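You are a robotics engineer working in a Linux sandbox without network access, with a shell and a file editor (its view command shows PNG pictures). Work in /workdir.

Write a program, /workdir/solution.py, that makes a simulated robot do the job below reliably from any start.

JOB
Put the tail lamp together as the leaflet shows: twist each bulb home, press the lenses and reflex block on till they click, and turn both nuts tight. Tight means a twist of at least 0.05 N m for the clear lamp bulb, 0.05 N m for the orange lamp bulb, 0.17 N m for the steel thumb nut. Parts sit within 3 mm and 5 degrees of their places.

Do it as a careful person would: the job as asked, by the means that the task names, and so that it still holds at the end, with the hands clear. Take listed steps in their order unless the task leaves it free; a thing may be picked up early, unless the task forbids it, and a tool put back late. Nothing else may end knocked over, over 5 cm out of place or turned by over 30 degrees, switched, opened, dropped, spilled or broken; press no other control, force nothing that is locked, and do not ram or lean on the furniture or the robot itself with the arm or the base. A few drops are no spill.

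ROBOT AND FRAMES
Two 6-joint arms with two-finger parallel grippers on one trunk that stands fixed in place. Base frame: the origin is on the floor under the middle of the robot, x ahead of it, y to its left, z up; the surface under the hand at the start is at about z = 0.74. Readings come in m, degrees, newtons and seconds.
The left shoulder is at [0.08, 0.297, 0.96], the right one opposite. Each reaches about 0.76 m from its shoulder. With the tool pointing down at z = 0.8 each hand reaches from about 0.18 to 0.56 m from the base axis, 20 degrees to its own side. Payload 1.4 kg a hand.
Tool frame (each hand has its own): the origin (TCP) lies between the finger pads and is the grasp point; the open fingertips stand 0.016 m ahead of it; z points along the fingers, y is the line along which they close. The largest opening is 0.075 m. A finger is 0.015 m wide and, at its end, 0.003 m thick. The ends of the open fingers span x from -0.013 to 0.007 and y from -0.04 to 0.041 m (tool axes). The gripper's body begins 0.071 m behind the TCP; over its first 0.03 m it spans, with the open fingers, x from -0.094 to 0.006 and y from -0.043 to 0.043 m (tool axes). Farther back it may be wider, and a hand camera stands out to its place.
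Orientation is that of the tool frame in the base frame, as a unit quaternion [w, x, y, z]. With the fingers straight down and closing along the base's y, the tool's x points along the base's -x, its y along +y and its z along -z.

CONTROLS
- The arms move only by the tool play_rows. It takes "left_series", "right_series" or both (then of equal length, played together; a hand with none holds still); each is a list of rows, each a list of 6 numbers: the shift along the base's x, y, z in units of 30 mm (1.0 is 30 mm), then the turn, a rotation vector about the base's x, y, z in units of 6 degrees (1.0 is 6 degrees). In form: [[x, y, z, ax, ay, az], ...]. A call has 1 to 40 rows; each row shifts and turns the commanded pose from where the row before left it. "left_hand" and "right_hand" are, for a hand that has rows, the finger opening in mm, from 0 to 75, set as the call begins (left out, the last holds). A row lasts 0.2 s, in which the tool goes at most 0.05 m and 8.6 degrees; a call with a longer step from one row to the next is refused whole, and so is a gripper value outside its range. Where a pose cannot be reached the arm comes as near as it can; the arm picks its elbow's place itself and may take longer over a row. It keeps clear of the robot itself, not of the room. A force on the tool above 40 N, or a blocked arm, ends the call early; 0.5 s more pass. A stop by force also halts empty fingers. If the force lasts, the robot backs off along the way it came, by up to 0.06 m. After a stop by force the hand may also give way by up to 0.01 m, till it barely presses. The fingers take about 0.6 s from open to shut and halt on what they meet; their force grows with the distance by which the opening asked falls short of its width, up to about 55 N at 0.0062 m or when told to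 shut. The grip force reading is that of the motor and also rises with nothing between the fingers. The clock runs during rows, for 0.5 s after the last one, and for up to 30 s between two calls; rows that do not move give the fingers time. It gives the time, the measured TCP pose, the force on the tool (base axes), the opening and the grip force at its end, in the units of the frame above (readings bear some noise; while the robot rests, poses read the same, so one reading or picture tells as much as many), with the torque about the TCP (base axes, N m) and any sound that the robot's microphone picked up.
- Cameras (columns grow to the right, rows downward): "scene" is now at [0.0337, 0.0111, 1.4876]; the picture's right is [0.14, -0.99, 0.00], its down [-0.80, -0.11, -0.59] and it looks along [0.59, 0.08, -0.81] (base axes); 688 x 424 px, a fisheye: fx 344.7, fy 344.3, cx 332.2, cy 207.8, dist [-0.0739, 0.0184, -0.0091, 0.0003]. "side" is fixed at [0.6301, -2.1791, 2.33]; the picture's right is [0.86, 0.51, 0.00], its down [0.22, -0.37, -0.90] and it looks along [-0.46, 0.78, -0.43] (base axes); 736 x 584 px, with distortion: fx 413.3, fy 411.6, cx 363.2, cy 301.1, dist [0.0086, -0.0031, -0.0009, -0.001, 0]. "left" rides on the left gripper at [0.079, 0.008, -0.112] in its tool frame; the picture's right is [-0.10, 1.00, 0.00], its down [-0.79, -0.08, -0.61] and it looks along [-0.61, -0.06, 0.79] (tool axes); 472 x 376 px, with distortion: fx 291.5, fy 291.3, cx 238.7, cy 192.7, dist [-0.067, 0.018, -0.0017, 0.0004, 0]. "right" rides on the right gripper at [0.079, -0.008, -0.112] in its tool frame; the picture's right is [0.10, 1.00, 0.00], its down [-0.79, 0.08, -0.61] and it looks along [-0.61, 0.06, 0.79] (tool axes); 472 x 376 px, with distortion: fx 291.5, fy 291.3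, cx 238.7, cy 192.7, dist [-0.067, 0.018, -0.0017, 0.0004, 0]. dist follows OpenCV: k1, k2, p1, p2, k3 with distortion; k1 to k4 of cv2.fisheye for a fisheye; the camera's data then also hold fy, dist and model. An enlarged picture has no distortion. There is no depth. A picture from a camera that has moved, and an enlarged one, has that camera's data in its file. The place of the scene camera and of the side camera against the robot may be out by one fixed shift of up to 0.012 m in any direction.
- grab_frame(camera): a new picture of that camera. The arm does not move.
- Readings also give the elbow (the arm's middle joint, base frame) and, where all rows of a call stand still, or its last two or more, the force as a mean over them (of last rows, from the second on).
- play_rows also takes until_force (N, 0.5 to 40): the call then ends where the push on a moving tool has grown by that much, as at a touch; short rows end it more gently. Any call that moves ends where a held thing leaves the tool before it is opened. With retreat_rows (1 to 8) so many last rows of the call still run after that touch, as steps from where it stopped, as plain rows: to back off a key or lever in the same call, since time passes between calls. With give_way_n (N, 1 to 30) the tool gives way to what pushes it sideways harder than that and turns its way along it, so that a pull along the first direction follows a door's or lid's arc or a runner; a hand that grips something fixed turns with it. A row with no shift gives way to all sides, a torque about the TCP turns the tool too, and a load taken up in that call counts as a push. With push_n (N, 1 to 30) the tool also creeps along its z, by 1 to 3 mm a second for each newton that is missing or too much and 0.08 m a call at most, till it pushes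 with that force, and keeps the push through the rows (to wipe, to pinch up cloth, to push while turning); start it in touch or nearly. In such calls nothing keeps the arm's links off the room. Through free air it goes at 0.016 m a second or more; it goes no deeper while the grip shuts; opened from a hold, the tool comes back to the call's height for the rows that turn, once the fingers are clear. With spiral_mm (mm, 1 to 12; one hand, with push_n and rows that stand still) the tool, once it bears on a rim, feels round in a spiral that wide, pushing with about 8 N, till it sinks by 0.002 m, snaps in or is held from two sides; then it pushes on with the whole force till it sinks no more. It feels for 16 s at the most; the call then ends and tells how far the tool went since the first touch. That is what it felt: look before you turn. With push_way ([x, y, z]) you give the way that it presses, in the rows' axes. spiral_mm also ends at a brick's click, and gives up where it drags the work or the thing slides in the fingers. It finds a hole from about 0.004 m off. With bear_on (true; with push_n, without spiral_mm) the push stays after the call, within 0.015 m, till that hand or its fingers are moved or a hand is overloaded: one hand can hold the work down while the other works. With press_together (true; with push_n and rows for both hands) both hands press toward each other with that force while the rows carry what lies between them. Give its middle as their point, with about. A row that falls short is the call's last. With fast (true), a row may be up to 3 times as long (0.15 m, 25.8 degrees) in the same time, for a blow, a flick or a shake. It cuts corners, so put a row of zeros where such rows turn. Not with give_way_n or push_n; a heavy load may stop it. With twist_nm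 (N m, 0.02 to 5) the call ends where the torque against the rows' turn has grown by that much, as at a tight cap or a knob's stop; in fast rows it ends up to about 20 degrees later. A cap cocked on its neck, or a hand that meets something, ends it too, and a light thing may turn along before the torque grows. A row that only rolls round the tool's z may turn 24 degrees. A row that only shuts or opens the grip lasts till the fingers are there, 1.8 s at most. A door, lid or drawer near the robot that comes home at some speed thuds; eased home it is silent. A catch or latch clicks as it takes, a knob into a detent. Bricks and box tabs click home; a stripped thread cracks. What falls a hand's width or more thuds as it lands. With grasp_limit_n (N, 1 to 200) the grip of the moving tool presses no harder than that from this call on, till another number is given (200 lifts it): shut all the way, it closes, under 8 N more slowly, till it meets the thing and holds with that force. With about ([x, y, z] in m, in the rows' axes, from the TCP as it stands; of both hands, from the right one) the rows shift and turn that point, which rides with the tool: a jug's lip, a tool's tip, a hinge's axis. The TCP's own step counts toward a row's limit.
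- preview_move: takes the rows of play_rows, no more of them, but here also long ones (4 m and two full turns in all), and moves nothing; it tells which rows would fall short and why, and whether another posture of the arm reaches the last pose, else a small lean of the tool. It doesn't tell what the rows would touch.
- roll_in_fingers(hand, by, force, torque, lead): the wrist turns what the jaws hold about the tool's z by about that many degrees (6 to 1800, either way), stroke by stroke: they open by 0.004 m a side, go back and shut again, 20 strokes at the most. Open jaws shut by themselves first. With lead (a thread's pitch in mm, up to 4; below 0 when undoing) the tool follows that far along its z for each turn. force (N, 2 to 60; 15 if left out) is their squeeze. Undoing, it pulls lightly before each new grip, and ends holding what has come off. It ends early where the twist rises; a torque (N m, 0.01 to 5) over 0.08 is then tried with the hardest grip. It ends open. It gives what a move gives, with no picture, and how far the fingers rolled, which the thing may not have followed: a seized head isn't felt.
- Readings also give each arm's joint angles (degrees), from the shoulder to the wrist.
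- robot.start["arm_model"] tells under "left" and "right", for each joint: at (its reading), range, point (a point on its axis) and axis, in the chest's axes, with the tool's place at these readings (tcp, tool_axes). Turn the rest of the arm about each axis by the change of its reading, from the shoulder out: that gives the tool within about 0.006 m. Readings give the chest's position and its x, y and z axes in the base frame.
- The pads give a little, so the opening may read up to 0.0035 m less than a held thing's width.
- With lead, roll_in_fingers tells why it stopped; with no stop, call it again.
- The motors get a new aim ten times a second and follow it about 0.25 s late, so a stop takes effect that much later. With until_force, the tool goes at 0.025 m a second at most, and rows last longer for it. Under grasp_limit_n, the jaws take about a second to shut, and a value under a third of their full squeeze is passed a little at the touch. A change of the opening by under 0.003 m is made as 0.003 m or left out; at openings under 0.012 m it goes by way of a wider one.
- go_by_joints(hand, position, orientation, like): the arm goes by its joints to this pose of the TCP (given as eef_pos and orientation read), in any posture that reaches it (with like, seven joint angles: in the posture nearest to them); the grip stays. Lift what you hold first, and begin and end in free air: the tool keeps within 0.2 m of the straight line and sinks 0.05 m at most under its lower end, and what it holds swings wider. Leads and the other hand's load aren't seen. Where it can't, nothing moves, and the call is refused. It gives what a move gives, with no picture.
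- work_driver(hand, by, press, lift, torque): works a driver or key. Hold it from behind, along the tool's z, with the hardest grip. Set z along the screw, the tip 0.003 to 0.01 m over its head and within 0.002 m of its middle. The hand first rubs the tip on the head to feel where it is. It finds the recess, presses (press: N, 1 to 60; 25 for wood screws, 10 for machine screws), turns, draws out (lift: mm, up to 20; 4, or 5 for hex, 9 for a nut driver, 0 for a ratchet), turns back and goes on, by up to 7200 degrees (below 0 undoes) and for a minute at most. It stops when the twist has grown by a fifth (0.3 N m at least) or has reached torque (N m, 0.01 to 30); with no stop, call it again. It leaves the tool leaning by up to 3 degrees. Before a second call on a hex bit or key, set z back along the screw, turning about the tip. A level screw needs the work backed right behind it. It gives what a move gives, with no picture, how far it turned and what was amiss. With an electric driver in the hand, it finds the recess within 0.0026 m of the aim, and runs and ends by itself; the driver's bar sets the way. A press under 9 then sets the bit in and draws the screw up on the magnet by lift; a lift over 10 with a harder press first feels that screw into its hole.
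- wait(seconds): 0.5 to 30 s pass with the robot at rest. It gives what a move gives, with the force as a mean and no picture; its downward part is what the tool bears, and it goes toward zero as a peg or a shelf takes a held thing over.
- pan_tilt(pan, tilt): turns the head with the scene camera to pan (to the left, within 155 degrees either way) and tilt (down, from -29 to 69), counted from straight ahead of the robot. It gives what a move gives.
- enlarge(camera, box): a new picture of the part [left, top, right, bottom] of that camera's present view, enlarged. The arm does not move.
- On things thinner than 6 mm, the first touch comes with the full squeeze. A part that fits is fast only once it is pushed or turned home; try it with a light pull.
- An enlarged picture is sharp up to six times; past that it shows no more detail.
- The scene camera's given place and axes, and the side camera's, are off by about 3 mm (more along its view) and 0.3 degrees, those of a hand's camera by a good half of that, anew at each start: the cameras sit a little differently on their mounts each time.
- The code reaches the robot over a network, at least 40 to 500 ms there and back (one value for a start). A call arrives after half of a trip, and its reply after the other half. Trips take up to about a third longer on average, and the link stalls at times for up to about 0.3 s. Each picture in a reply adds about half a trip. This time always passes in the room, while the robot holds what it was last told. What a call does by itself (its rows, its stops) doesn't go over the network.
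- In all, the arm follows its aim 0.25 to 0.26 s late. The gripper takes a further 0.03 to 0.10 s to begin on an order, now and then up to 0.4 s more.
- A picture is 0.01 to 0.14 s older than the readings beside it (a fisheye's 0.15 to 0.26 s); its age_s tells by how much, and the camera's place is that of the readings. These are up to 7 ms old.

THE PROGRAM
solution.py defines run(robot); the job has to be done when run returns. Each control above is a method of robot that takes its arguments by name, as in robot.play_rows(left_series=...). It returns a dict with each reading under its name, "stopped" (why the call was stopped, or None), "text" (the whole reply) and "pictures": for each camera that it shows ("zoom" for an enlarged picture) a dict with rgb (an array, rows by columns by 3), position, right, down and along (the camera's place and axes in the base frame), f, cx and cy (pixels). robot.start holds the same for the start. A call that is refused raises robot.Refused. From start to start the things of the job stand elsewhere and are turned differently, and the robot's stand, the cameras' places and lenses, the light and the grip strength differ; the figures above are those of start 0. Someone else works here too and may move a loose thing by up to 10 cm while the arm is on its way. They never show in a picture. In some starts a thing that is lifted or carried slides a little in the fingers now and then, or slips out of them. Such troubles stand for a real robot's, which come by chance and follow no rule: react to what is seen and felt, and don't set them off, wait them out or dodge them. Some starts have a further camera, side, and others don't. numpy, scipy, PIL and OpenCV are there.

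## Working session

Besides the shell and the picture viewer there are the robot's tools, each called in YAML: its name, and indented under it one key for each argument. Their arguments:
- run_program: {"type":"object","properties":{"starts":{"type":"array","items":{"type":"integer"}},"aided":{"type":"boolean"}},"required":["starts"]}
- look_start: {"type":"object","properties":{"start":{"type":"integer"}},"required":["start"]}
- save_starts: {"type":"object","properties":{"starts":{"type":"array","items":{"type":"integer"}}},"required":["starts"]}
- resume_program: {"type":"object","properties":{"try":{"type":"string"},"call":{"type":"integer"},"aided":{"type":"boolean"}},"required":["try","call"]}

Start 0 reads:
clock: 0.0
left_eef_pos: [0.2939, 0.2618, 0.9578]
left_orientation: [-0.009, 0.0, 1.0, 0.005]
left_ft_force: [0.1, 0.2, 0.0]
left_wrist_torque: [0.02, 0.01, -0.02]
left_opening: 0.075
left_gripper_force: 0.0
left_joint angles: [8.1, 3.1, 0.0, 106.7, 71.3, 90.5, 8.1]
left_elbow: [0.094, 0.295, 1.2238]
right_eef_pos: [0.3252, -0.0757, 0.9578]
right_orientation: [0.001, -0.001, 1.0, 0.004]
right_ft_force: [-0.2, -0.8, -0.3]
right_wrist_torque: [0.01, -0.03, -0.02]
right_opening: 0.075
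right_gripper_force: 0.0
right_joint angles: [35.9, 24.3, 0.0, 80.0, 75.4, 89.8, 35.8]
right_elbow: [0.164, -0.2252, 1.201]
chest position: [-0.0, -0.0, 0.96]
chest axes: [[1.0, -0.0002, 0.0], [0.0002, 1.0, 0.0], [0.0, 0.0, 1.0]]
head pan, tilt: [8.0, 53.7]
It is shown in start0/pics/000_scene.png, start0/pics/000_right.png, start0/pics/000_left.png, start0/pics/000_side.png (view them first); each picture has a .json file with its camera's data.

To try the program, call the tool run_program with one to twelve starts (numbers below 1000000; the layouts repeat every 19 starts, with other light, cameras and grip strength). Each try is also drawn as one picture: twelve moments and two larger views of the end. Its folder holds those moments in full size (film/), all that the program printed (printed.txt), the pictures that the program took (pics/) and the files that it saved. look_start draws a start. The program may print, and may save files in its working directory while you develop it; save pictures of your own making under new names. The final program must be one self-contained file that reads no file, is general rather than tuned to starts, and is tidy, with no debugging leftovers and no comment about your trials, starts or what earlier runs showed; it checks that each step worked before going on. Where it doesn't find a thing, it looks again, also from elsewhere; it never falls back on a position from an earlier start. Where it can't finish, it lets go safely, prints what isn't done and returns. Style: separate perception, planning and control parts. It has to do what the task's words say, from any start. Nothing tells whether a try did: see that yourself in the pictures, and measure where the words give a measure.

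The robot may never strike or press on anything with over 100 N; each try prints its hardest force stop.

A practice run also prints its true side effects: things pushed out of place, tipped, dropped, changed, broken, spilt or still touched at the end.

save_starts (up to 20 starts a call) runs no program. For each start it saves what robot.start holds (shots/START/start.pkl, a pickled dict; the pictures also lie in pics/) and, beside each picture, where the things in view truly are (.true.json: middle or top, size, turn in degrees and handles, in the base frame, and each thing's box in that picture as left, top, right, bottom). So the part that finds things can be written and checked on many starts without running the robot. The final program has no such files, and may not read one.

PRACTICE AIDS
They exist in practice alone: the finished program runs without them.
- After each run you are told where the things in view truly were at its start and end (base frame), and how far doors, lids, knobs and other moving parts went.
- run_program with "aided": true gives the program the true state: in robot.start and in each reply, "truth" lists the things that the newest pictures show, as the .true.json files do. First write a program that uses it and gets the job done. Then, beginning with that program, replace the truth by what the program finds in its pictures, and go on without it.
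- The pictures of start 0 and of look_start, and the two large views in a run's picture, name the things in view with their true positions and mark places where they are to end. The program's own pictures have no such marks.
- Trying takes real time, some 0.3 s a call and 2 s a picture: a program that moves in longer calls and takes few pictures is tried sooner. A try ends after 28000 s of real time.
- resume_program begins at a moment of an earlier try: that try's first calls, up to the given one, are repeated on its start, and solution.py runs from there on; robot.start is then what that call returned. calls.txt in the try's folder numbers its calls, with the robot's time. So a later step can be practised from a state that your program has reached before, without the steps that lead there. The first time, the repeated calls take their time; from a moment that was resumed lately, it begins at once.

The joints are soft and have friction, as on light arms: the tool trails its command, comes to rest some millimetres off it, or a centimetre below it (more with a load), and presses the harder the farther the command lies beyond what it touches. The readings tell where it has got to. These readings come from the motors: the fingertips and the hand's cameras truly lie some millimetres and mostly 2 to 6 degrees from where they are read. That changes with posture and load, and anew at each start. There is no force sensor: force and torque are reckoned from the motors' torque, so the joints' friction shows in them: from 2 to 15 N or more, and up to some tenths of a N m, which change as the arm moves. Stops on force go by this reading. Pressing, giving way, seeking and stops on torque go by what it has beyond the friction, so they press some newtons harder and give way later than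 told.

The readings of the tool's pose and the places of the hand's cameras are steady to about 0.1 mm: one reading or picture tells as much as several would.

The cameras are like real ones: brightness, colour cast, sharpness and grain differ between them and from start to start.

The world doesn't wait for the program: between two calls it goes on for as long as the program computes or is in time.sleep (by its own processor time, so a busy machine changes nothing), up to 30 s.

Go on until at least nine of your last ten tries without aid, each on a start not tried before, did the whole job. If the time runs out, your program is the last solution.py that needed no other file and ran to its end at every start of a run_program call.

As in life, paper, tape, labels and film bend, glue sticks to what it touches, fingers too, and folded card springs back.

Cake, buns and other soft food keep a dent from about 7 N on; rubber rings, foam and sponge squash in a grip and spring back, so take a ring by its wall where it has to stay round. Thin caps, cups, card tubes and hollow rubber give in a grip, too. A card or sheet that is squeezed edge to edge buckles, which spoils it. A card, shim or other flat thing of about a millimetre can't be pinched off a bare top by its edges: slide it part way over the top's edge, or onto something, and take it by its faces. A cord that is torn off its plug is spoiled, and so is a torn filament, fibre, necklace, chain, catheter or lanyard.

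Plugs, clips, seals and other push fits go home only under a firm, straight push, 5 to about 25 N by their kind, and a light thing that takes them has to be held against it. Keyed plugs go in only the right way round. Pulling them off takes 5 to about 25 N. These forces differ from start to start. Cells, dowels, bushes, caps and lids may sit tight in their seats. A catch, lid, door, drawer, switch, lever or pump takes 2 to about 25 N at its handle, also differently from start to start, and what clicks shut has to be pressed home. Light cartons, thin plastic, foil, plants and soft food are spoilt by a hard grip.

```bash
cd /workdir && ls -laR . | head -50 && cat start0/pics/*.json; nproc; free -g; python3 -c "import cv2, scipy, numpy; print(cv2.__version__, scipy.__version__, numpy.__version__)"; pip list 2>/dev/null
```

```text
.:
total 16
drwxr-xr-x  4 agent agent 4096 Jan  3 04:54 .
drwxr-xr-x 22 root  root  4096 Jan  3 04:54 ..
drwxr-xr-x  2 agent agent 4096 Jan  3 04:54 pics
drwxr-xr-x  3 agent agent 4096 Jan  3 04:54 start0

./pics:
total 8
drwxr-xr-x 2 agent agent 4096 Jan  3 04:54 .
drwxr-xr-x 4 agent agent 4096 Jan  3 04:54 ..

./start0:
total 12
drwxr-xr-x 3 agent agent 4096 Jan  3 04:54 .
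drwxr-xr-x 4 agent agent 4096 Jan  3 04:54 ..
drwxr-xr-x 2 agent agent 4096 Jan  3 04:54 pics

./start0/pics:
total 1724
drwxr-xr-x 2 agent agent   4096 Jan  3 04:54 .
drwxr-xr-x 3 agent agent   4096 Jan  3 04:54 ..
-rw-r--r-- 1 agent agent    275 Jan  1  1970 000_left.json
-rw-r--r-- 1 agent agent 295495 Jan  1  1970 000_left.png
-rw-r--r-- 1 agent agent    275 Jan  1  1970 000_right.json
-rw-r--r-- 1 agent agent 277283 Jan  1  1970 000_right.png
-rw-r--r-- 1 agent agent    275 Jan  1  1970 000_scene.json
-rw-r--r-- 1 agent agent 485009 Jan  1  1970 000_scene.png
-rw-r--r-- 1 agent agent    274 Jan  1  1970 000_side.json
-rw-r--r-- 1 agent agent 671847 Jan  1  1970 000_side.png
{"position": [0.2159, 0.2701, 1.0706], "right": [0.0971, 0.9952, 0.0112], "down": [0.7977, -0.0846, 0.5971], "along": [0.5952, -0.049, -0.8021], "f": 291.5, "cx": 238.7, "cy": 192.7, "fy": 291.3, "dist": [-0.067, 0.018, -0.0017, 0.0004, 0], "model": "radial", "age_s": 0.042}{"position": [0.2455, -0.0845, 1.0696], "right": [-0.0999, 0.995, 0.0076], "down": [0.7849, 0.0741, 0.6152], "along": [0.6115, 0.0674, -0.7883], "f": 291.5, "cx": 238.7, "cy": 192.7, "fy": 291.3, "dist": [-0.067, 0.018, -0.0017, 0.0004, 0], "model": "radial", "age_s": 0.039}{"position": [0.0337, 0.0111, 1.4876], "right": [0.1384, -0.9904, 0.0], "down": [-0.7981, -0.1115, -0.5921], "along": [0.5864, 0.0819, -0.8059], "f": 344.7, "cx": 332.2, "cy": 207.8, "fy": 344.3, "dist": [-0.0739, 0.0184, -0.0091, 0.0003], "model": "fisheye", "age_s": 0.207}{"position": [0.6301, -2.1791, 2.33], "right": [0.8604, 0.5095, 0.0], "down": [0.2181, -0.3683, -0.9038], "along": [-0.4605, 0.7776, -0.428], "f": 413.3, "cx": 363.2, "cy": 301.1, "fy": 411.6, "dist": [0.0086, -0.0031, -0.0009, -0.001, 0], "model": "radial", "age_s": 0.066}2
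               total        used        free      shared  buff/cache   available
Mem:               3           0           3           0           0           3
Swap:              0           0           0
4.12.0 1.16.1 2.3.5
```

View /workdir/start0/pics/000_scene.png

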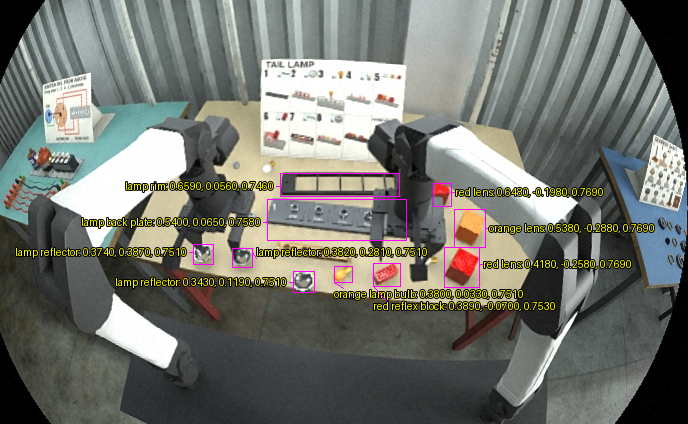

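View /workdir/start0/pics/000_right.png

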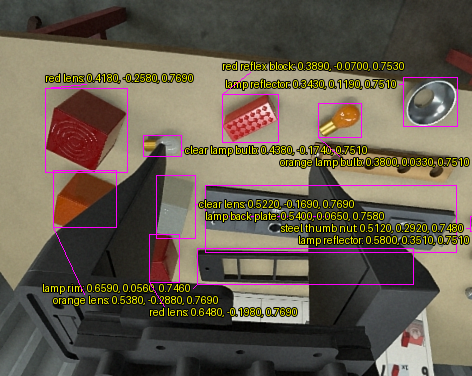

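View /workdir/start0/pics/000_left.png

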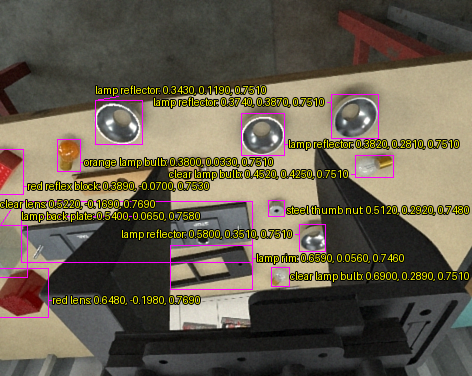

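View /workdir/start0/pics/000_side.png

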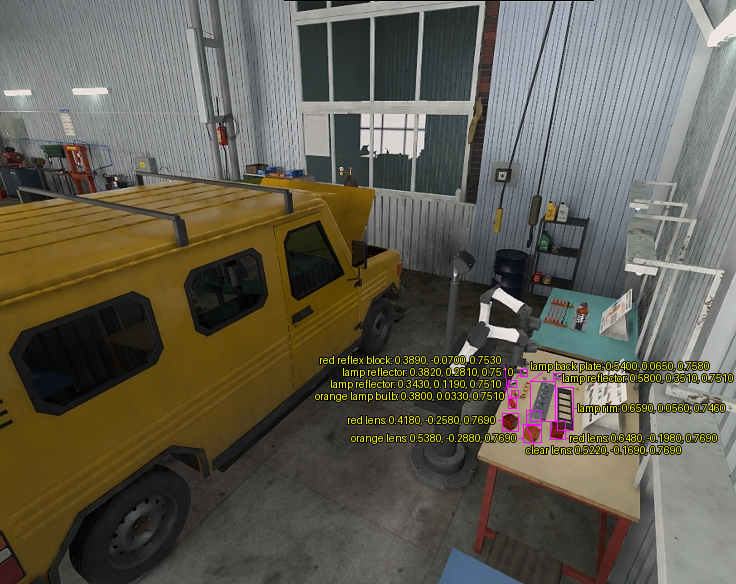

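save_starts:
  starts: [0,1,2,3,4,5,6,7,8,9,10,11,12,13,14,15,16,17,18]

```text
shots/0: start.pkl, pics/000_scene.true.json, pics/000_right.true.json, pics/000_left.true.json, pics/000_side.true.json
shots/1: start.pkl, pics/000_scene.true.json, pics/000_right.true.json, pics/000_left.true.json
shots/2: start.pkl, pics/000_scene.true.json, pics/000_right.true.json, pics/000_left.true.json
shots/3: start.pkl, pics/000_scene.true.json, pics/000_right.true.json, pics/000_left.true.json
shots/4: start.pkl, pics/000_scene.true.json, pics/000_right.true.json, pics/000_left.true.json, pics/000_side.true.json
shots/5: start.pkl, pics/000_scene.true.json, pics/000_right.true.json, pics/000_left.true.json
shots/6: start.pkl, pics/000_scene.true.json, pics/000_right.true.json, pics/000_left.true.json, pics/000_side.true.json
shots/7: start.pkl, pics/000_scene.true.json, pics/000_right.true.json, pics/000_left.true.json
shots/8: start.pkl, pics/000_scene.true.json, pics/000_right.true.json, pics/000_left.true.json, pics/000_side.true.json
shots/9: start.pkl, pics/000_scene.true.json, pics/000_right.true.json, pics/000_left.true.json, pics/000_side.true.json
shots/10: start.pkl, pics/000_scene.true.json, pics/000_right.true.json, pics/000_left.true.json
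shots/11: start.pkl, pics/000_scene.true.json, pics/000_right.true.json, pics/000_left.true.json
shots/12: start.pkl, pics/000_scene.true.json, pics/000_right.true.json, pics/000_left.true.json
shots/13: start.pkl, pics/000_scene.true.json, pics/000_right.true.json, pics/000_left.true.json
shots/14: start.pkl, pics/000_scene.true.json, pics/000_right.true.json, pics/000_left.true.json
shots/15: start.pkl, pics/000_scene.true.json, pics/000_right.true.json, pics/000_left.true.json, pics/000_side.true.json
shots/16: start.pkl, pics/000_scene.true.json, pics/000_right.true.json, pics/000_left.true.json
shots/17: start.pkl, pics/000_scene.true.json, pics/000_right.true.json, pics/000_left.true.json
shots/18: start.pkl, pics/000_scene.true.json, pics/000_right.true.json, pics/000_left.true.json
```

```bash
cd /workdir && ls shots/0/pics && cat shots/0/pics/000_scene.true.json && echo && cat shots/0/pics/000_left.true.json && python3 -c "
import pickle
s=pickle.load(open('shots/0/start.pkl','rb'))
for k,v in s.items():
    if k=='pictures':
        for c,p in v.items():
            print(c,{a:(b if a!='rgb' else b.shape) for a,b in p.items()})
    else: print(k,v)
"; python3 -V; python3 -c "help('modules')" 2>/dev/null | tail -70; which gcc g++ cc
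```

```text
000_left.json
000_left.png
000_left.true.json
000_right.json
000_right.png
000_right.true.json
000_scene.json
000_scene.png
000_scene.true.json
000_side.json
000_side.png
000_side.true.json
{"time_s": 0.0, "things": [{"name": "lamp back plate", "centre": [0.54, 0.065, 0.758], "size": [0.368, 0.08, 0.037], "yaw": -90.0, "tilt": 0, "foot_top_z": [0.74, 0.777], "box": [267, 199, 406, 240]}, {"name": "lamp reflector", "centre": [0.374, 0.387, 0.751], "size": [0.05, 0.05, 0.023], "yaw": -94.0, "tilt": 0, "foot_top_z": [0.74, 0.763], "box": [193, 244, 213, 264]}, {"name": "lamp reflector", "centre": [0.382, 0.281, 0.751], "size": [0.05, 0.05, 0.023], "yaw": 2.0, "tilt": 0, "foot_top_z": [0.74, 0.763], "box": [232, 248, 252, 267]}, {"name": "lamp reflector", "centre": [0.58, 0.351, 0.751], "size": [0.05, 0.05, 0.023], "yaw": 130.0, "tilt": 0, "foot_top_z": [0.74, 0.763]}, {"name": "lamp reflector", "centre": [0.343, 0.119, 0.751], "size": [0.05, 0.05, 0.023], "yaw": -39.0, "tilt": 0, "foot_top_z": [0.74, 0.763], "box": [293, 271, 314, 292]}, {"name": "lamp rim", "centre": [0.659, 0.056, 0.746], "size": [0.366, 0.078, 0.012], "yaw": -82.0, "tilt": 0, "foot_top_z": [0.74, 0.752], "box": [280, 173, 399, 196]}, {"name": "clear lamp bulb", "centre": [0.438, -0.174, 0.751], "size": [0.025, 0.025, 0.048], "yaw": -147.0, "tilt": 80, "foot_top_z": [0.731, 0.771]}, {"name": "orange lamp bulb", "centre": [0.38, 0.033, 0.751], "size": [0.025, 0.025, 0.048], "yaw": -90.0, "tilt": 81, "foot_top_z": [0.733, 0.769], "box": [334, 266, 352, 282]}, {"name": "clear lamp bulb", "centre": [0.69, 0.289, 0.751], "size": [0.025, 0.025, 0.048], "yaw": 56.0, "tilt": 80, "foot_top_z": [0.73, 0.772]}, {"name": "clear lamp bulb", "centre": [0.452, 0.425, 0.751], "size": [0.025, 0.025, 0.048], "yaw":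 146.0, "tilt": 81, "foot_top_z": [0.733, 0.769]}, {"name": "red lens", "centre": [0.418, -0.258, 0.769], "size": [0.058, 0.058, 0.058], "yaw": 64.0, "tilt": 0, "foot_top_z": [0.74, 0.798], "box": [444, 247, 479, 287]}, {"name": "orange lens", "centre": [0.538, -0.288, 0.769], "size": [0.058, 0.058, 0.058], "yaw": 67.0, "tilt": 0, "foot_top_z": [0.74, 0.798], "box": [454, 209, 485, 247]}, {"name": "clear lens", "centre": [0.522, -0.169, 0.769], "size": [0.058, 0.058, 0.058], "yaw": 79.0, "tilt": 0, "foot_top_z": [0.74, 0.798]}, {"name": "red lens", "centre": [0.648, -0.198, 0.769], "size": [0.058, 0.058, 0.058], "yaw": -168.0, "tilt": 0, "foot_top_z": [0.74, 0.798], "box": [433, 183, 451, 206]}, {"name": "red reflex block", "centre": [0.389, -0.07, 0.753], "size": [0.024, 0.058, 0.026], "yaw": -144.0, "tilt": 0, "foot_top_z": [0.74, 0.766], "box": [373, 263, 400, 286]}, {"name": "steel thumb nut", "centre": [0.512, 0.292, 0.748], "size": [0.022, 0.022, 0.016], "yaw": -28.0, "tilt": 0, "foot_top_z": [0.74, 0.756]}]}
{"time_s": 0.0, "things": [{"name": "lamp back plate", "centre": [0.54, 0.065, 0.758], "size": [0.368, 0.08, 0.037], "yaw": -90.0, "tilt": 0, "foot_top_z": [0.74, 0.777], "box": [21, 201, 252, 262]}, {"name": "lamp reflector", "centre": [0.374, 0.387, 0.751], "size": [0.05, 0.05, 0.023], "yaw": -94.0, "tilt": 0, "foot_top_z": [0.74, 0.763], "box": [331, 94, 378, 138]}, {"name": "lamp reflector", "centre": [0.382, 0.281, 0.751], "size": [0.05, 0.05, 0.023], "yaw": 2.0, "tilt": 0, "foot_top_z": [0.74, 0.763], "box": [241, 113, 284, 155]}, {"name": "lamp reflector", "centre": [0.58, 0.351, 0.751], "size": [0.05, 0.05, 0.023], "yaw": 130.0, "tilt": 0, "foot_top_z": [0.74, 0.763], "box": [299, 224, 325, 251]}, {"name": "lamp reflector", "centre": [0.343, 0.119, 0.751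], "size": [0.05, 0.05, 0.023], "yaw": -39.0, "tilt": 0, "foot_top_z": [0.74, 0.763], "box": [95, 100, 142, 144]}, {"name": "lamp rim", "centre": [0.659, 0.056, 0.746], "size": [0.366, 0.078, 0.012], "yaw": -82.0, "tilt": 0, "foot_top_z": [0.74, 0.752], "box": [170, 245, 252, 289]}, {"name": "clear lamp bulb", "centre": [0.438, -0.174, 0.751], "size": [0.025, 0.025, 0.048], "yaw": -147.0, "tilt": 80, "foot_top_z": [0.731, 0.771]}, {"name": "orange lamp bulb", "centre": [0.38, 0.033, 0.751], "size": [0.025, 0.025, 0.048], "yaw": -90.0, "tilt": 81, "foot_top_z": [0.733, 0.769], "box": [57, 139, 80, 171]}, {"name": "clear lamp bulb", "centre": [0.69, 0.289, 0.751], "size": [0.025, 0.025, 0.048], "yaw": 56.0, "tilt": 80, "foot_top_z": [0.73, 0.772], "box": [271, 267, 289, 286]}, {"name": "clear lamp bulb", "centre": [0.452, 0.425, 0.751], "size": [0.025, 0.025, 0.048], "yaw": 146.0, "tilt": 81, "foot_top_z": [0.733, 0.769], "box": [355, 155, 393, 177]}, {"name": "red lens", "centre": [0.418, -0.258, 0.769], "size": [0.058, 0.058, 0.058], "yaw": 64.0, "tilt": 0, "foot_top_z": [0.74, 0.798]}, {"name": "orange lens", "centre": [0.538, -0.288, 0.769], "size": [0.058, 0.058, 0.058], "yaw": 67.0, "tilt": 0, "foot_top_z": [0.74, 0.798]}, {"name": "clear lens", "centre": [0.522, -0.169, 0.769], "size": [0.058, 0.058, 0.058], "yaw": 79.0, "tilt": 0, "foot_top_z": [0.74, 0.798], "box": [-6, 225, 27, 277]}, {"name": "red lens", "centre": [0.648, -0.198, 0.769], "size": [0.058, 0.058, 0.058], "yaw": -168.0, "tilt": 0, "foot_top_z": [0.74, 0.798], "box": [-6, 268, 48, 317]}, {"name": "red reflex block", "centre": [0.389, -0.07, 0.753], "size": [0.024, 0.058, 0.026], "yaw": -144.0, "tilt": 0, "foot_top_z": [0.74, 0.766], "box": [-7, 149, 23, 194]}, {"name": "steel thumb nut", "centre": [0.512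, 0.292, 0.748], "size": [0.022, 0.022, 0.016], "yaw": -28.0, "tilt": 0, "foot_top_z": [0.74, 0.756], "box": [268, 200, 284, 216]}]}stopped None
text clock: 0.0
left_eef_pos: [0.2939, 0.2618, 0.9578]
left_orientation: [-0.009, 0.0, 1.0, 0.005]
left_ft_force: [0.1, 0.2, 0.0]
left_wrist_torque: [0.02, 0.01, -0.02]
left_opening: 0.075
left_gripper_force: 0.0
left_joint angles: [8.1, 3.1, 0.0, 106.7, 71.3, 90.5, 8.1]
left_elbow: [0.094, 0.295, 1.2238]
right_eef_pos: [0.3252, -0.0757, 0.9578]
right_orientation: [0.001, -0.001, 1.0, 0.004]
right_ft_force: [-0.2, -0.8, -0.3]
right_wrist_torque: [0.01, -0.03, -0.02]
right_opening: 0.075
right_gripper_force: 0.0
right_joint angles: [35.9, 24.3, 0.0, 80.0, 75.4, 89.8, 35.8]
right_elbow: [0.164, -0.2252, 1.201]
chest position: [-0.0, -0.0, 0.96]
chest axes: [[1.0, -0.0002, 0.0], [0.0002, 1.0, 0.0], [0.0, 0.0, 1.0]]
head pan, tilt: [8.0, 53.7]
clock 0.0
left_eef_pos [0.2939, 0.2618, 0.9578]
left_orientation [-0.009, 0.0, 1.0, 0.005]
left_ft_force [0.1, 0.2, 0.0]
left_wrist_torque [0.02, 0.01, -0.02]
left_opening 0.075
left_gripper_force 0.0
left_joint angles [8.1, 3.1, 0.0, 106.7, 71.3, 90.5, 8.1]
left_elbow [0.094, 0.295, 1.2238]
right_eef_pos [0.3252, -0.0757, 0.9578]
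right_orientation [0.001, -0.001, 1.0, 0.004]
right_ft_force [-0.2, -0.8, -0.3]
right_wrist_torque [0.01, -0.03, -0.02]
right_opening 0.075
right_gripper_force 0.0
right_joint angles [35.9, 24.3, 0.0, 80.0, 75.4, 89.8, 35.8]
right_elbow [0.164, -0.2252, 1.201]
chest position [-0.0, -0.0, 0.96]
chest axes [[1.0, -0.0002, 0.0], [0.0002, 1.0, 0.0], [0.0, 0.0, 1.0]]
head pan, tilt [8.0, 53.7]
scene {'position': array([0.0337, 0.0111, 1.4876]), 'right': array([ 0.1384, -0.9904,  0.    ]), 'down': array([-0.7981, -0.1115, -0.5921]), 'along': array([ 0.5864,  0.0819, -0.8059]), 'f': 344.7, 'cx': 332.2, 'cy': 207.8, 'fy': 344.3, 'dist': array([-0.0739,  0.0184, -0.0091,  0.0003]), 'model': 'fisheye', 'age_s': 0.207, 'rgb': (424, 688, 3)}
right {'position': array([ 0.2455, -0.0845,  1.0696]), 'right': array([-0.0999,  0.995 ,  0.0076]), 'down': array([0.7849, 0.0741, 0.6152]), 'along': array([ 0.6115,  0.0674, -0.7883]), 'f': 291.5, 'cx': 238.7, 'cy': 192.7, 'fy': 291.3, 'dist': array([-0.067 ,  0.018 , -0.0017,  0.0004,  0.    ]), 'model': 'radial', 'age_s': 0.039, 'rgb': (376, 472, 3)}
left {'position': array([0.2159, 0.2701, 1.0706]), 'right': array([0.0971, 0.9952, 0.0112]), 'down': array([ 0.7977, -0.0846,  0.5971]), 'along': array([ 0.5952, -0.049 , -0.8021]), 'f': 291.5, 'cx': 238.7, 'cy': 192.7, 'fy': 291.3, 'dist': array([-0.067 ,  0.018 , -0.0017,  0.0004,  0.    ]), 'model': 'radial', 'age_s': 0.042, 'rgb': (376, 472, 3)}
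side {'position': array([ 0.6301, -2.1791,  2.33  ]), 'right': array([0.8604, 0.5095, 0.    ]), 'down': array([ 0.2181, -0.3683, -0.9038]), 'along': array([-0.4605,  0.7776, -0.428 ]), 'f': 413.3, 'cx': 363.2, 'cy': 301.1, 'fy': 411.6, 'dist': array([ 0.0086, -0.0031, -0.0009, -0.001 ,  0.    ]), 'model': 'radial', 'age_s': 0.066, 'rgb': (584, 736, 3)}
arm_model {'left': {'at': [8.1, 3.07, 0.0, 106.74, 71.3, 90.48, 8.15], 'range': [[-148.0, 173.0], [-88.0, 118.0], [0.0, 0.0], [2.0, 175.0], [-88.0, 88.0], [2.0, 178.0], [-118.0, 118.0]], 'point': [[0.06, 0.3, -0.0409], [0.0798, 0.2972, 0.0], [0.0798, 0.2972, 0.0], [0.0938, 0.2952, 0.2636], [0.3421, 0.2598, 0.2371], [0.3798, 0.2545, 0.1623], [0.3401, 0.2604, 0.1278]], 'axis': [[0.0, 0.0, -1.0], [0.1409, 0.99, 0.0], [0.0, 0.0, 0.0], [0.1409, 0.99, 0.0], [0.1409, 0.99, 0.0], [0.9898, -0.1409, -0.0193], [0.018, -0.011, 0.9998]], 'slides': [False, False, False, False, False, False, False], 'tcp': [0.2937, 0.2618, -0.0024], 'tool_axes': [[-0.9998, -0.0008, 0.018], [-0.0006, 0.9999, 0.011], [-0.018, 0.011, -0.9998]]}, 'right': {'at': [35.9, 24.3, 0.0, 80.02, 75.36, 89.79, 35.75], 'range': [[-148.0, 173.0], [-88.0, 118.0], [0.0, 0.0], [2.0, 175.0], [-88.0, 88.0], [2.0, 178.0], [-118.0, 118.0]], 'point': [[0.06, -0.3, -0.0409], [0.0762, -0.2883, 0.0], [0.0762, -0.2883, 0.0], [0.1642, -0.2246, 0.2406], [0.3685, -0.0766, 0.2382], [0.4008, -0.0533, 0.1644], [0.3689, -0.0762, 0.1289]], 'axis': [[0.0, 0.0, 1.0], [-0.5864, 0.81, 0.0], [0.0, 0.0, 0.0], [-0.5864, 0.81, 0.0], [-0.5864, 0.81, 0.0], [-0.81, -0.5864, -0.0057], [0.0025, 0.0063, -1.0]], 'slides': [False, False, False, False, False, False, False], 'tcp': [0.3253, -0.0755, -0.0022], 'tool_axes': [[-1.0, -0.0026, -0.0025], [-0.0026, 1.0, 0.0063], [0.0025, 0.0063, -1.0]]}}
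Python 3.13.15
_blake2             _testclinic_limited gettext             shlex
_bz2                _testexternalinspection glfw                shutil
_codecs             _testimportmultiple glob                signal
_codecs_cn          _testinternalcapi   graphlib            site
_codecs_hk          _testlimitedcapi    grp                 smtplib
_codecs_iso2022     _testmultiphase     gzip                socket
_codecs_jp          _testsinglephase    hashlib             socketserver
_codecs_kr          _thread             heapq               sqlite3
_codecs_tw          _threading_local    hmac                sre_compile
_collections        _tokenize           html                sre_constants
_collections_abc    _tracemalloc        http                sre_parse
_colorize           _typing             idlelib             ssl
_compat_pickle      _uuid               imaplib             stat
_compression        _warnings           importlib           statistics
_contextvars        _weakref            importlib_resources string
_csv                _weakrefset         inspect             stringprep
_ctypes             _xxtestfuzz         io                  struct
_ctypes_test        _zoneinfo           ipaddress           subprocess
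_curses             abc                 itertools           symtable
_curses_panel       absl                json                sys
_datetime           antigravity         keyword             sysconfig
_dbm                argparse            linecache           syslog
_decimal            array               locale              tabnanny
_elementtree        ast                 logging             tarfile
_functools          asyncio             lzma                tempfile
_gdbm               atexit              mailbox             termios
_hashlib            base64              marshal             test
_heapq              bdb                 math                textwrap
_imp                binascii            mimetypes           this
_interpchannels     bisect              mmap                threading
_interpqueues       builtins            modulefinder        time
_interpreters       bz2                 mujoco              timeit
_io                 cProfile            multiprocessing     tkinter
_ios_support        calendar            netrc               token
_json               cmath               ntpath              tokenize
_locale             cmd                 nturl2path          tomllib
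_lsprof             code                numbers             trace
_lzma               codecs              numpy               traceback
_markupbase         codeop              opcode              tracemalloc
_md5                collections         operator            tty
_multibytecodec     colorsys            optparse            turtle
_multiprocessing    compileall          os                  turtledemo
_opcode             concurrent          pathlib             types
_opcode_metadata    configparser        pdb                 typing
_operator           contextlib          pickle              typing_extensions
_osx_support        contextvars         pickletools         unicodedata
_pickle             copy                pkgutil             unittest
_posixshmem         copyreg             platform            urllib
_posixsubprocess    csv                 plistlib            uuid
_py_abc             ctypes              poplib              venv
_pydatetime         curses              posix               warnings
_pydecimal          cv2                 posixpath           wave
_pyio               dataclasses         pprint              weakref
_pylong             datetime            profile             webbrowser
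_pyrepl             dbm                 pstats              wsgiref
_queue              decimal             pty                 xml
_random             difflib             pwd                 xmlrpc
_sha1               dis                 py_compile          xxlimited
_sha2               doctest             pyclbr              xxlimited_35
_sha3               email               pydoc               xxsubtype
_signal             encodings           pydoc_data          zipapp
_sitebuiltins       ensurepip           pyexpat             zipfile
_socket             enum                queue               zipimport
_sqlite3            errno               quopri              zipp
_sre                etils               random              zlib
_ssl                faulthandler        re                  zoneinfo

Enter any module name to get more help.  Or, type "modules spam" to search
for modules whose name or summary contain the string "spam".
which: no gcc in (/usr/local/sbin:/usr/local/bin:/usr/sbin:/usr/bin:/sbin:/bin)
which: no g++ in (/usr/local/sbin:/usr/local/bin:/usr/sbin:/usr/bin:/sbin:/bin)
which: no cc in (/usr/local/sbin:/usr/local/bin:/usr/sbin:/usr/bin:/sbin:/bin)
```

```bash
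cd /workdir && mkdir -p dev view && cat > dev/montage0.py <<'E'
import cv2, numpy as np, pickle
for k in range(0,19,4):
    ims=[]
    for s in range(k,min(k+4,19)):
        st=pickle.load(open(f'shots/{s}/start.pkl','rb'))
        im=st['pictures']['scene']['rgb'][:,:,::-1].copy()
        im=cv2.resize(im,None,fx=1.4,fy=1.4,interpolation=cv2.INTER_CUBIC)
        cv2.putText(im,str(s),(10,30),0,1,(0,255,255),2)
        ims.append(im)
    while len(ims)<4: ims.append(ims[0]*0)
    print([i.shape for i in ims])
    ims=[cv2.resize(i,(ims[0].shape[1],ims[0].shape[0])) for i in ims]
    cv2.imwrite(f'view/m{k}.png',np.vstack([np.hstack(ims[:2]),np.hstack(ims[2:])]))
E
python3 dev/montage0.py
python3 - <<'E'
import json,pickle
for s in range(19):
    st=pickle.load(open(f'/workdir/shots/{s}/start.pkl','rb'))
    print('START',s,st['left_eef_pos'],st['right_eef_pos'],st['chest position'],st['head pan, tilt'],st['pictures']['scene']['position'],st['pictures']['scene']['f'],st['pictures']['left']['f'])
    t=json.load(open(f'/workdir/shots/{s}/pics/000_scene.true.json'))
    for x in t['things']:
        if s<3 or x['name'] in ('lamp back plate','lamp rim') or 'lens' not in x['name'] and 'bulb' not in x['name'] and 'refle' not in x['name'] and 'nut' not in x['name']:
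            print('   ',x['name'],x['centre'],x['size'],x['yaw'],x['tilt'],x['foot_top_z'])
E
```

```text
[(594, 963, 3), (594, 963, 3), (594, 963, 3), (594, 963, 3)]
[(594, 963, 3), (594, 963, 3), (594, 963, 3), (594, 963, 3)]
[(594, 963, 3), (594, 963, 3), (594, 963, 3), (594, 963, 3)]
[(594, 963, 3), (594, 963, 3), (594, 963, 3), (594, 963, 3)]
[(594, 963, 3), (594, 963, 3), (594, 963, 3), (594, 963, 3)]
START 0 [0.2939, 0.2618, 0.9578] [0.3252, -0.0757, 0.9578] [-0.0, -0.0, 0.96] [8.0, 53.7] [0.0337 0.0111 1.4876] 344.7 291.5
    lamp back plate [0.54, 0.065, 0.758] [0.368, 0.08, 0.037] -90.0 0 [0.74, 0.777]
    lamp reflector [0.374, 0.387, 0.751] [0.05, 0.05, 0.023] -94.0 0 [0.74, 0.763]
    lamp reflector [0.382, 0.281, 0.751] [0.05, 0.05, 0.023] 2.0 0 [0.74, 0.763]
    lamp reflector [0.58, 0.351, 0.751] [0.05, 0.05, 0.023] 130.0 0 [0.74, 0.763]
    lamp reflector [0.343, 0.119, 0.751] [0.05, 0.05, 0.023] -39.0 0 [0.74, 0.763]
    lamp rim [0.659, 0.056, 0.746] [0.366, 0.078, 0.012] -82.0 0 [0.74, 0.752]
    clear lamp bulb [0.438, -0.174, 0.751] [0.025, 0.025, 0.048] -147.0 80 [0.731, 0.771]
    orange lamp bulb [0.38, 0.033, 0.751] [0.025, 0.025, 0.048] -90.0 81 [0.733, 0.769]
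    clear lamp bulb [0.69, 0.289, 0.751] [0.025, 0.025, 0.048] 56.0 80 [0.73, 0.772]
    clear lamp bulb [0.452, 0.425, 0.751] [0.025, 0.025, 0.048] 146.0 81 [0.733, 0.769]
    red lens [0.418, -0.258, 0.769] [0.058, 0.058, 0.058] 64.0 0 [0.74, 0.798]
    orange lens [0.538, -0.288, 0.769] [0.058, 0.058, 0.058] 67.0 0 [0.74, 0.798]
    clear lens [0.522, -0.169, 0.769] [0.058, 0.058, 0.058] 79.0 0 [0.74, 0.798]
    red lens [0.648, -0.198, 0.769] [0.058, 0.058, 0.058] -168.0 0 [0.74, 0.798]
    red reflex block [0.389, -0.07, 0.753] [0.024, 0.058, 0.026] -144.0 0 [0.74, 0.766]
    steel thumb nut [0.512, 0.292, 0.748] [0.022, 0.022, 0.016] -28.0 0 [0.74, 0.756]
START 1 [0.2959, 0.1593, 1.0185] [0.3564, -0.1707, 0.9572] [-0.0001, -0.0, 0.9601] [-12.6, 59.8] [ 0.0251 -0.0159  1.4795] 344.7 291.5
    lamp back plate [0.532, -0.021, 0.758] [0.368, 0.08, 0.037] -90.0 0 [0.74, 0.777]
    lamp reflector [0.373, 0.093, 0.751] [0.05, 0.05, 0.023] -57.0 0 [0.74, 0.763]
    lamp reflector [0.419, 0.292, 0.751] [0.05, 0.05, 0.023] 114.0 0 [0.74, 0.763]
    lamp reflector [0.672, 0.253, 0.751] [0.05, 0.05, 0.023] 114.0 0 [0.74, 0.763]
    lamp rim [0.638, 0.011, 0.746] [0.366, 0.078, 0.012] -93.0 0 [0.74, 0.752]
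    clear lamp bulb [0.451, -0.212, 0.751] [0.025, 0.025, 0.048] 155.0 81 [0.733, 0.769]
    orange lamp bulb [0.371, -0.205, 0.751] [0.025, 0.025, 0.048] -162.0 81 [0.733, 0.769]
    clear lamp bulb [0.376, 0.198, 0.751] [0.025, 0.025, 0.048] -174.0 80 [0.73, 0.772]
    clear lamp bulb [0.503, 0.285, 0.751] [0.025, 0.025, 0.048] -98.0 81 [0.733, 0.769]
    red lens [0.604, -0.344, 0.769] [0.058, 0.058, 0.058] -19.0 0 [0.74, 0.798]
    orange lens [0.456, -0.29, 0.769] [0.058, 0.058, 0.058] -86.0 0 [0.74, 0.798]
    clear lens [0.446, -0.416, 0.769] [0.058, 0.058, 0.058] 56.0 0 [0.74, 0.798]
    red lens [0.659, -0.254, 0.769] [0.058, 0.058, 0.058] 102.0 0 [0.74, 0.798]
    red reflex block [0.402, -0.092, 0.753] [0.024, 0.058, 0.026] 118.0 0 [0.74, 0.766]
    steel thumb nut [0.538, 0.224, 0.748] [0.022, 0.022, 0.016] -67.0 0 [0.74, 0.756]
    steel thumb nut [0.464, 0.231, 0.748] [0.022, 0.022, 0.016] -175.0 0 [0.74, 0.756]
START 2 [0.2846, 0.4286, 0.9567] [0.3433, -0.1952, 0.9577] [0.0001, 0.0, 0.96] [5.6, 68.8] [0.014  0.0059 1.469 ] 344.7 291.5
    lamp back plate [0.545, -0.119, 0.758] [0.368, 0.08, 0.037] -89.0 0 [0.74, 0.777]
    lamp reflector [0.657, 0.176, 0.751] [0.05, 0.05, 0.023] 0.0 0 [0.74, 0.763]
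    lamp reflector [0.389, 0.147, 0.751] [0.05, 0.05, 0.023] 49.0 0 [0.74, 0.763]
    lamp reflector [0.58, 0.21, 0.751] [0.05, 0.05, 0.023] 64.0 0 [0.74, 0.763]
    lamp reflector [0.44, 0.242, 0.751] [0.05, 0.05, 0.023] 97.0 0 [0.74, 0.763]
    lamp rim [0.643, -0.134, 0.746] [0.366, 0.078, 0.012] -90.0 0 [0.74, 0.752]
    clear lamp bulb [0.358, -0.284, 0.751] [0.025, 0.025, 0.048] -131.0 80 [0.734, 0.768]
    orange lamp bulb [0.469, -0.085, 0.751] [0.025, 0.025, 0.048] 128.0 81 [0.733, 0.769]
    clear lamp bulb [0.353, -0.066, 0.751] [0.025, 0.025, 0.048] -142.0 81 [0.733, 0.769]
    clear lamp bulb [0.371, -0.15, 0.751] [0.025, 0.025, 0.048] -65.0 81 [0.733, 0.769]
    red lens [0.504, -0.399, 0.769] [0.058, 0.058, 0.058] -27.0 0 [0.74, 0.798]
    orange lens [0.445, -0.227, 0.769] [0.058, 0.058, 0.058] -151.0 0 [0.74, 0.798]
    clear lens [0.41, -0.424, 0.769] [0.058, 0.058, 0.058] 116.0 0 [0.74, 0.798]
    red lens [0.602, -0.416, 0.769] [0.058, 0.058, 0.058] -174.0 0 [0.74, 0.798]
    red reflex block [0.438, -0.319, 0.753] [0.024, 0.058, 0.026] 60.0 0 [0.74, 0.766]
    steel thumb nut [0.572, 0.322, 0.748] [0.022, 0.022, 0.016] -30.0 0 [0.74, 0.756]
START 3 [0.2713, 0.4499, 0.9557] [0.252, -0.4763, 0.9574] [0.0003, 0.0001, 0.9599] [-20.4, 68.8] [ 0.0105 -0.021   1.4689] 344.7 291.5
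    lamp back plate [0.589, -0.036, 0.758] [0.368, 0.08, 0.037] -91.0 0 [0.74, 0.777]
    lamp rim [0.705, -0.023, 0.746] [0.366, 0.078, 0.012] -88.0 0 [0.74, 0.752]
START 4 [0.3182, 0.2347, 0.9582] [0.2939, -0.4078, 0.9556] [-0.0001, -0.0001, 0.96] [23.9, 65.3] [0.0137 0.0264 1.4728] 344.7 291.5
    lamp back plate [0.536, 0.027, 0.758] [0.368, 0.08, 0.037] -93.0 0 [0.74, 0.777]
    lamp rim [0.656, 0.047, 0.746] [0.366, 0.078, 0.012] -93.0 0 [0.74, 0.752]
START 5 [0.2636, 0.5857, 0.959] [0.2942, -0.4097, 0.9564] [0.0, 0.0001, 0.9601] [4.5, 68.8] [0.0141 0.0047 1.469 ] 344.7 291.5
    lamp back plate [0.543, 0.058, 0.758] [0.368, 0.08, 0.037] -92.0 0 [0.74, 0.777]
    lamp rim [0.677, 0.058, 0.746] [0.366, 0.078, 0.012] -97.0 0 [0.74, 0.752]
START 6 [0.2976, 0.1516, 0.9825] [0.3075, -0.1283, 0.9575] [0.0002, -0.0, 0.96] [-2.3, 59.0] [ 0.0279 -0.0029  1.4804] 344.7 291.5
    lamp back plate [0.535, -0.05, 0.758] [0.368, 0.08, 0.037] -90.0 0 [0.74, 0.777]
    lamp rim [0.649, -0.001, 0.746] [0.366, 0.078, 0.012] 89.0 0 [0.74, 0.752]
START 7 [0.3445, 0.1954, 0.9578] [0.2814, -0.438, 0.9567] [0.0, -0.0001, 0.96] [-9.0, 66.4] [ 0.017  -0.0099  1.4715] 344.7 291.5
    lamp back plate [0.519, 0.019, 0.758] [0.368, 0.08, 0.037] -95.0 0 [0.74, 0.777]
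    lamp rim [0.658, 0.008, 0.746] [0.366, 0.078, 0.012] -87.0 0 [0.74, 0.752]
START 8 [0.3293, 0.5221, 0.9572] [0.3493, -0.1842, 0.9574] [0.0, -0.0001, 0.9601] [-22.8, 40.9] [ 0.0401 -0.0362  1.5071] 344.7 291.5
    lamp back plate [0.592, -0.05, 0.758] [0.368, 0.08, 0.037] -91.0 0 [0.74, 0.777]
    lamp rim [0.727, -0.067, 0.746] [0.366, 0.078, 0.012] -87.0 0 [0.74, 0.752]
START 9 [0.3417, 0.2485, 1.005] [0.2857, -0.4263, 0.957] [-0.0001, -0.0, 0.96] [-13.9, 49.9] [ 0.0364 -0.0205  1.4932] 344.7 291.5
    lamp back plate [0.597, -0.007, 0.758] [0.368, 0.08, 0.037] -87.0 0 [0.74, 0.777]
    lamp rim [0.7, 0.0, 0.746] [0.366, 0.078, 0.012] -90.0 0 [0.74, 0.752]
START 10 [0.3547, 0.175, 0.9582] [0.2615, -0.4618, 0.9555] [0.0, -0.0, 0.96] [-11.1, 68.7] [ 0.0132 -0.0116  1.4691] 344.7 291.5
    lamp back plate [0.58, -0.018, 0.758] [0.368, 0.08, 0.037] -46.0 0 [0.74, 0.777]
    lamp rim [0.618, 0.085, 0.746] [0.366, 0.078, 0.012] -46.0 0 [0.74, 0.752]
START 11 [0.3059, 0.3801, 0.954] [0.3043, -0.2508, 0.9813] [0.0001, 0.0, 0.96] [-37.2, 49.4] [ 0.022  -0.0516  1.4939] 344.7 291.5
    lamp back plate [0.445, -0.255, 0.758] [0.368, 0.08, 0.037] -89.0 0 [0.74, 0.777]
    lamp rim [0.558, -0.281, 0.746] [0.366, 0.078, 0.012] -86.0 0 [0.74, 0.752]
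START 12 [0.3506, 0.1816, 0.9575] [0.3282, -0.0747, 0.9574] [-0.0001, -0.0001, 0.9601] [6.6, 39.9] [0.0477 0.0108 1.5088] 344.7 291.5
    lamp back plate [0.55, -0.005, 0.758] [0.368, 0.08, 0.037] -91.0 0 [0.74, 0.777]
    lamp rim [0.659, -0.01, 0.746] [0.366, 0.078, 0.012] -88.0 0 [0.74, 0.752]
START 13 [0.294, 0.4095, 0.9557] [0.2948, -0.2629, 0.9577] [-0.0001, 0.0, 0.9601] [-10.2, 55.6] [ 0.0311 -0.0139  1.485 ] 344.7 291.5
    lamp back plate [0.475, -0.249, 0.758] [0.368, 0.08, 0.037] -95.0 0 [0.74, 0.777]
    lamp rim [0.602, -0.264, 0.746] [0.366, 0.078, 0.012] -86.0 0 [0.74, 0.752]
START 14 [0.261, 0.4636, 0.9573] [0.3011, -0.1441, 1.0101] [-0.0, 0.0001, 0.9601] [-20.8, 68.8] [ 0.0104 -0.0213  1.469 ] 344.7 291.5
    lamp back plate [0.535, -0.1, 0.758] [0.368, 0.08, 0.037] -90.0 0 [0.74, 0.777]
    lamp rim [0.646, -0.106, 0.746] [0.366, 0.078, 0.012] -88.0 0 [0.74, 0.752]
START 15 [0.2734, 0.0285, 0.9584] [0.2757, -0.2819, 0.9864] [-0.0, 0.0001, 0.9602] [6.7, 44.8] [0.0434 0.0105 1.5009] 344.7 291.5
    lamp back plate [0.448, -0.239, 0.758] [0.368, 0.08, 0.037] -94.0 0 [0.74, 0.777]
    lamp rim [0.561, -0.312, 0.746] [0.366, 0.078, 0.012] -88.0 0 [0.74, 0.752]
START 16 [0.2583, 0.4718, 0.9785] [0.2672, -0.4593, 0.9563] [-0.0002, -0.0001, 0.9598] [-23.0, 44.8] [ 0.0368 -0.0352  1.5009] 344.7 291.5
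    lamp back plate [0.591, -0.016, 0.758] [0.368, 0.08, 0.037] -93.0 0 [0.74, 0.777]
    lamp rim [0.729, -0.002, 0.746] [0.366, 0.078, 0.012] -80.0 0 [0.74, 0.752]
START 17 [0.262, 0.4643, 0.9571] [0.312, -0.1176, 0.9579] [-0.0001, 0.0, 0.9601] [18.8, 68.8] [0.0111 0.0194 1.469 ] 344.7 291.5
    lamp back plate [0.538, -0.031, 0.758] [0.368, 0.08, 0.037] -92.0 0 [0.74, 0.777]
    lamp rim [0.656, -0.049, 0.746] [0.366, 0.078, 0.012] -88.0 0 [0.74, 0.752]
START 18 [0.242, 0.4845, 0.9835] [0.2793, -0.4382, 0.9563] [0.0, 0.0, 0.96] [-3.4, 45.4] [ 0.0432 -0.0053  1.5   ] 344.7 291.5
    lamp back plate [0.464, -0.063, 0.758] [0.368, 0.08, 0.037] -87.0 0 [0.74, 0.777]
    lamp rim [0.578, -0.037, 0.746] [0.366, 0.078, 0.012] -93.0 0 [0.74, 0.752]
```

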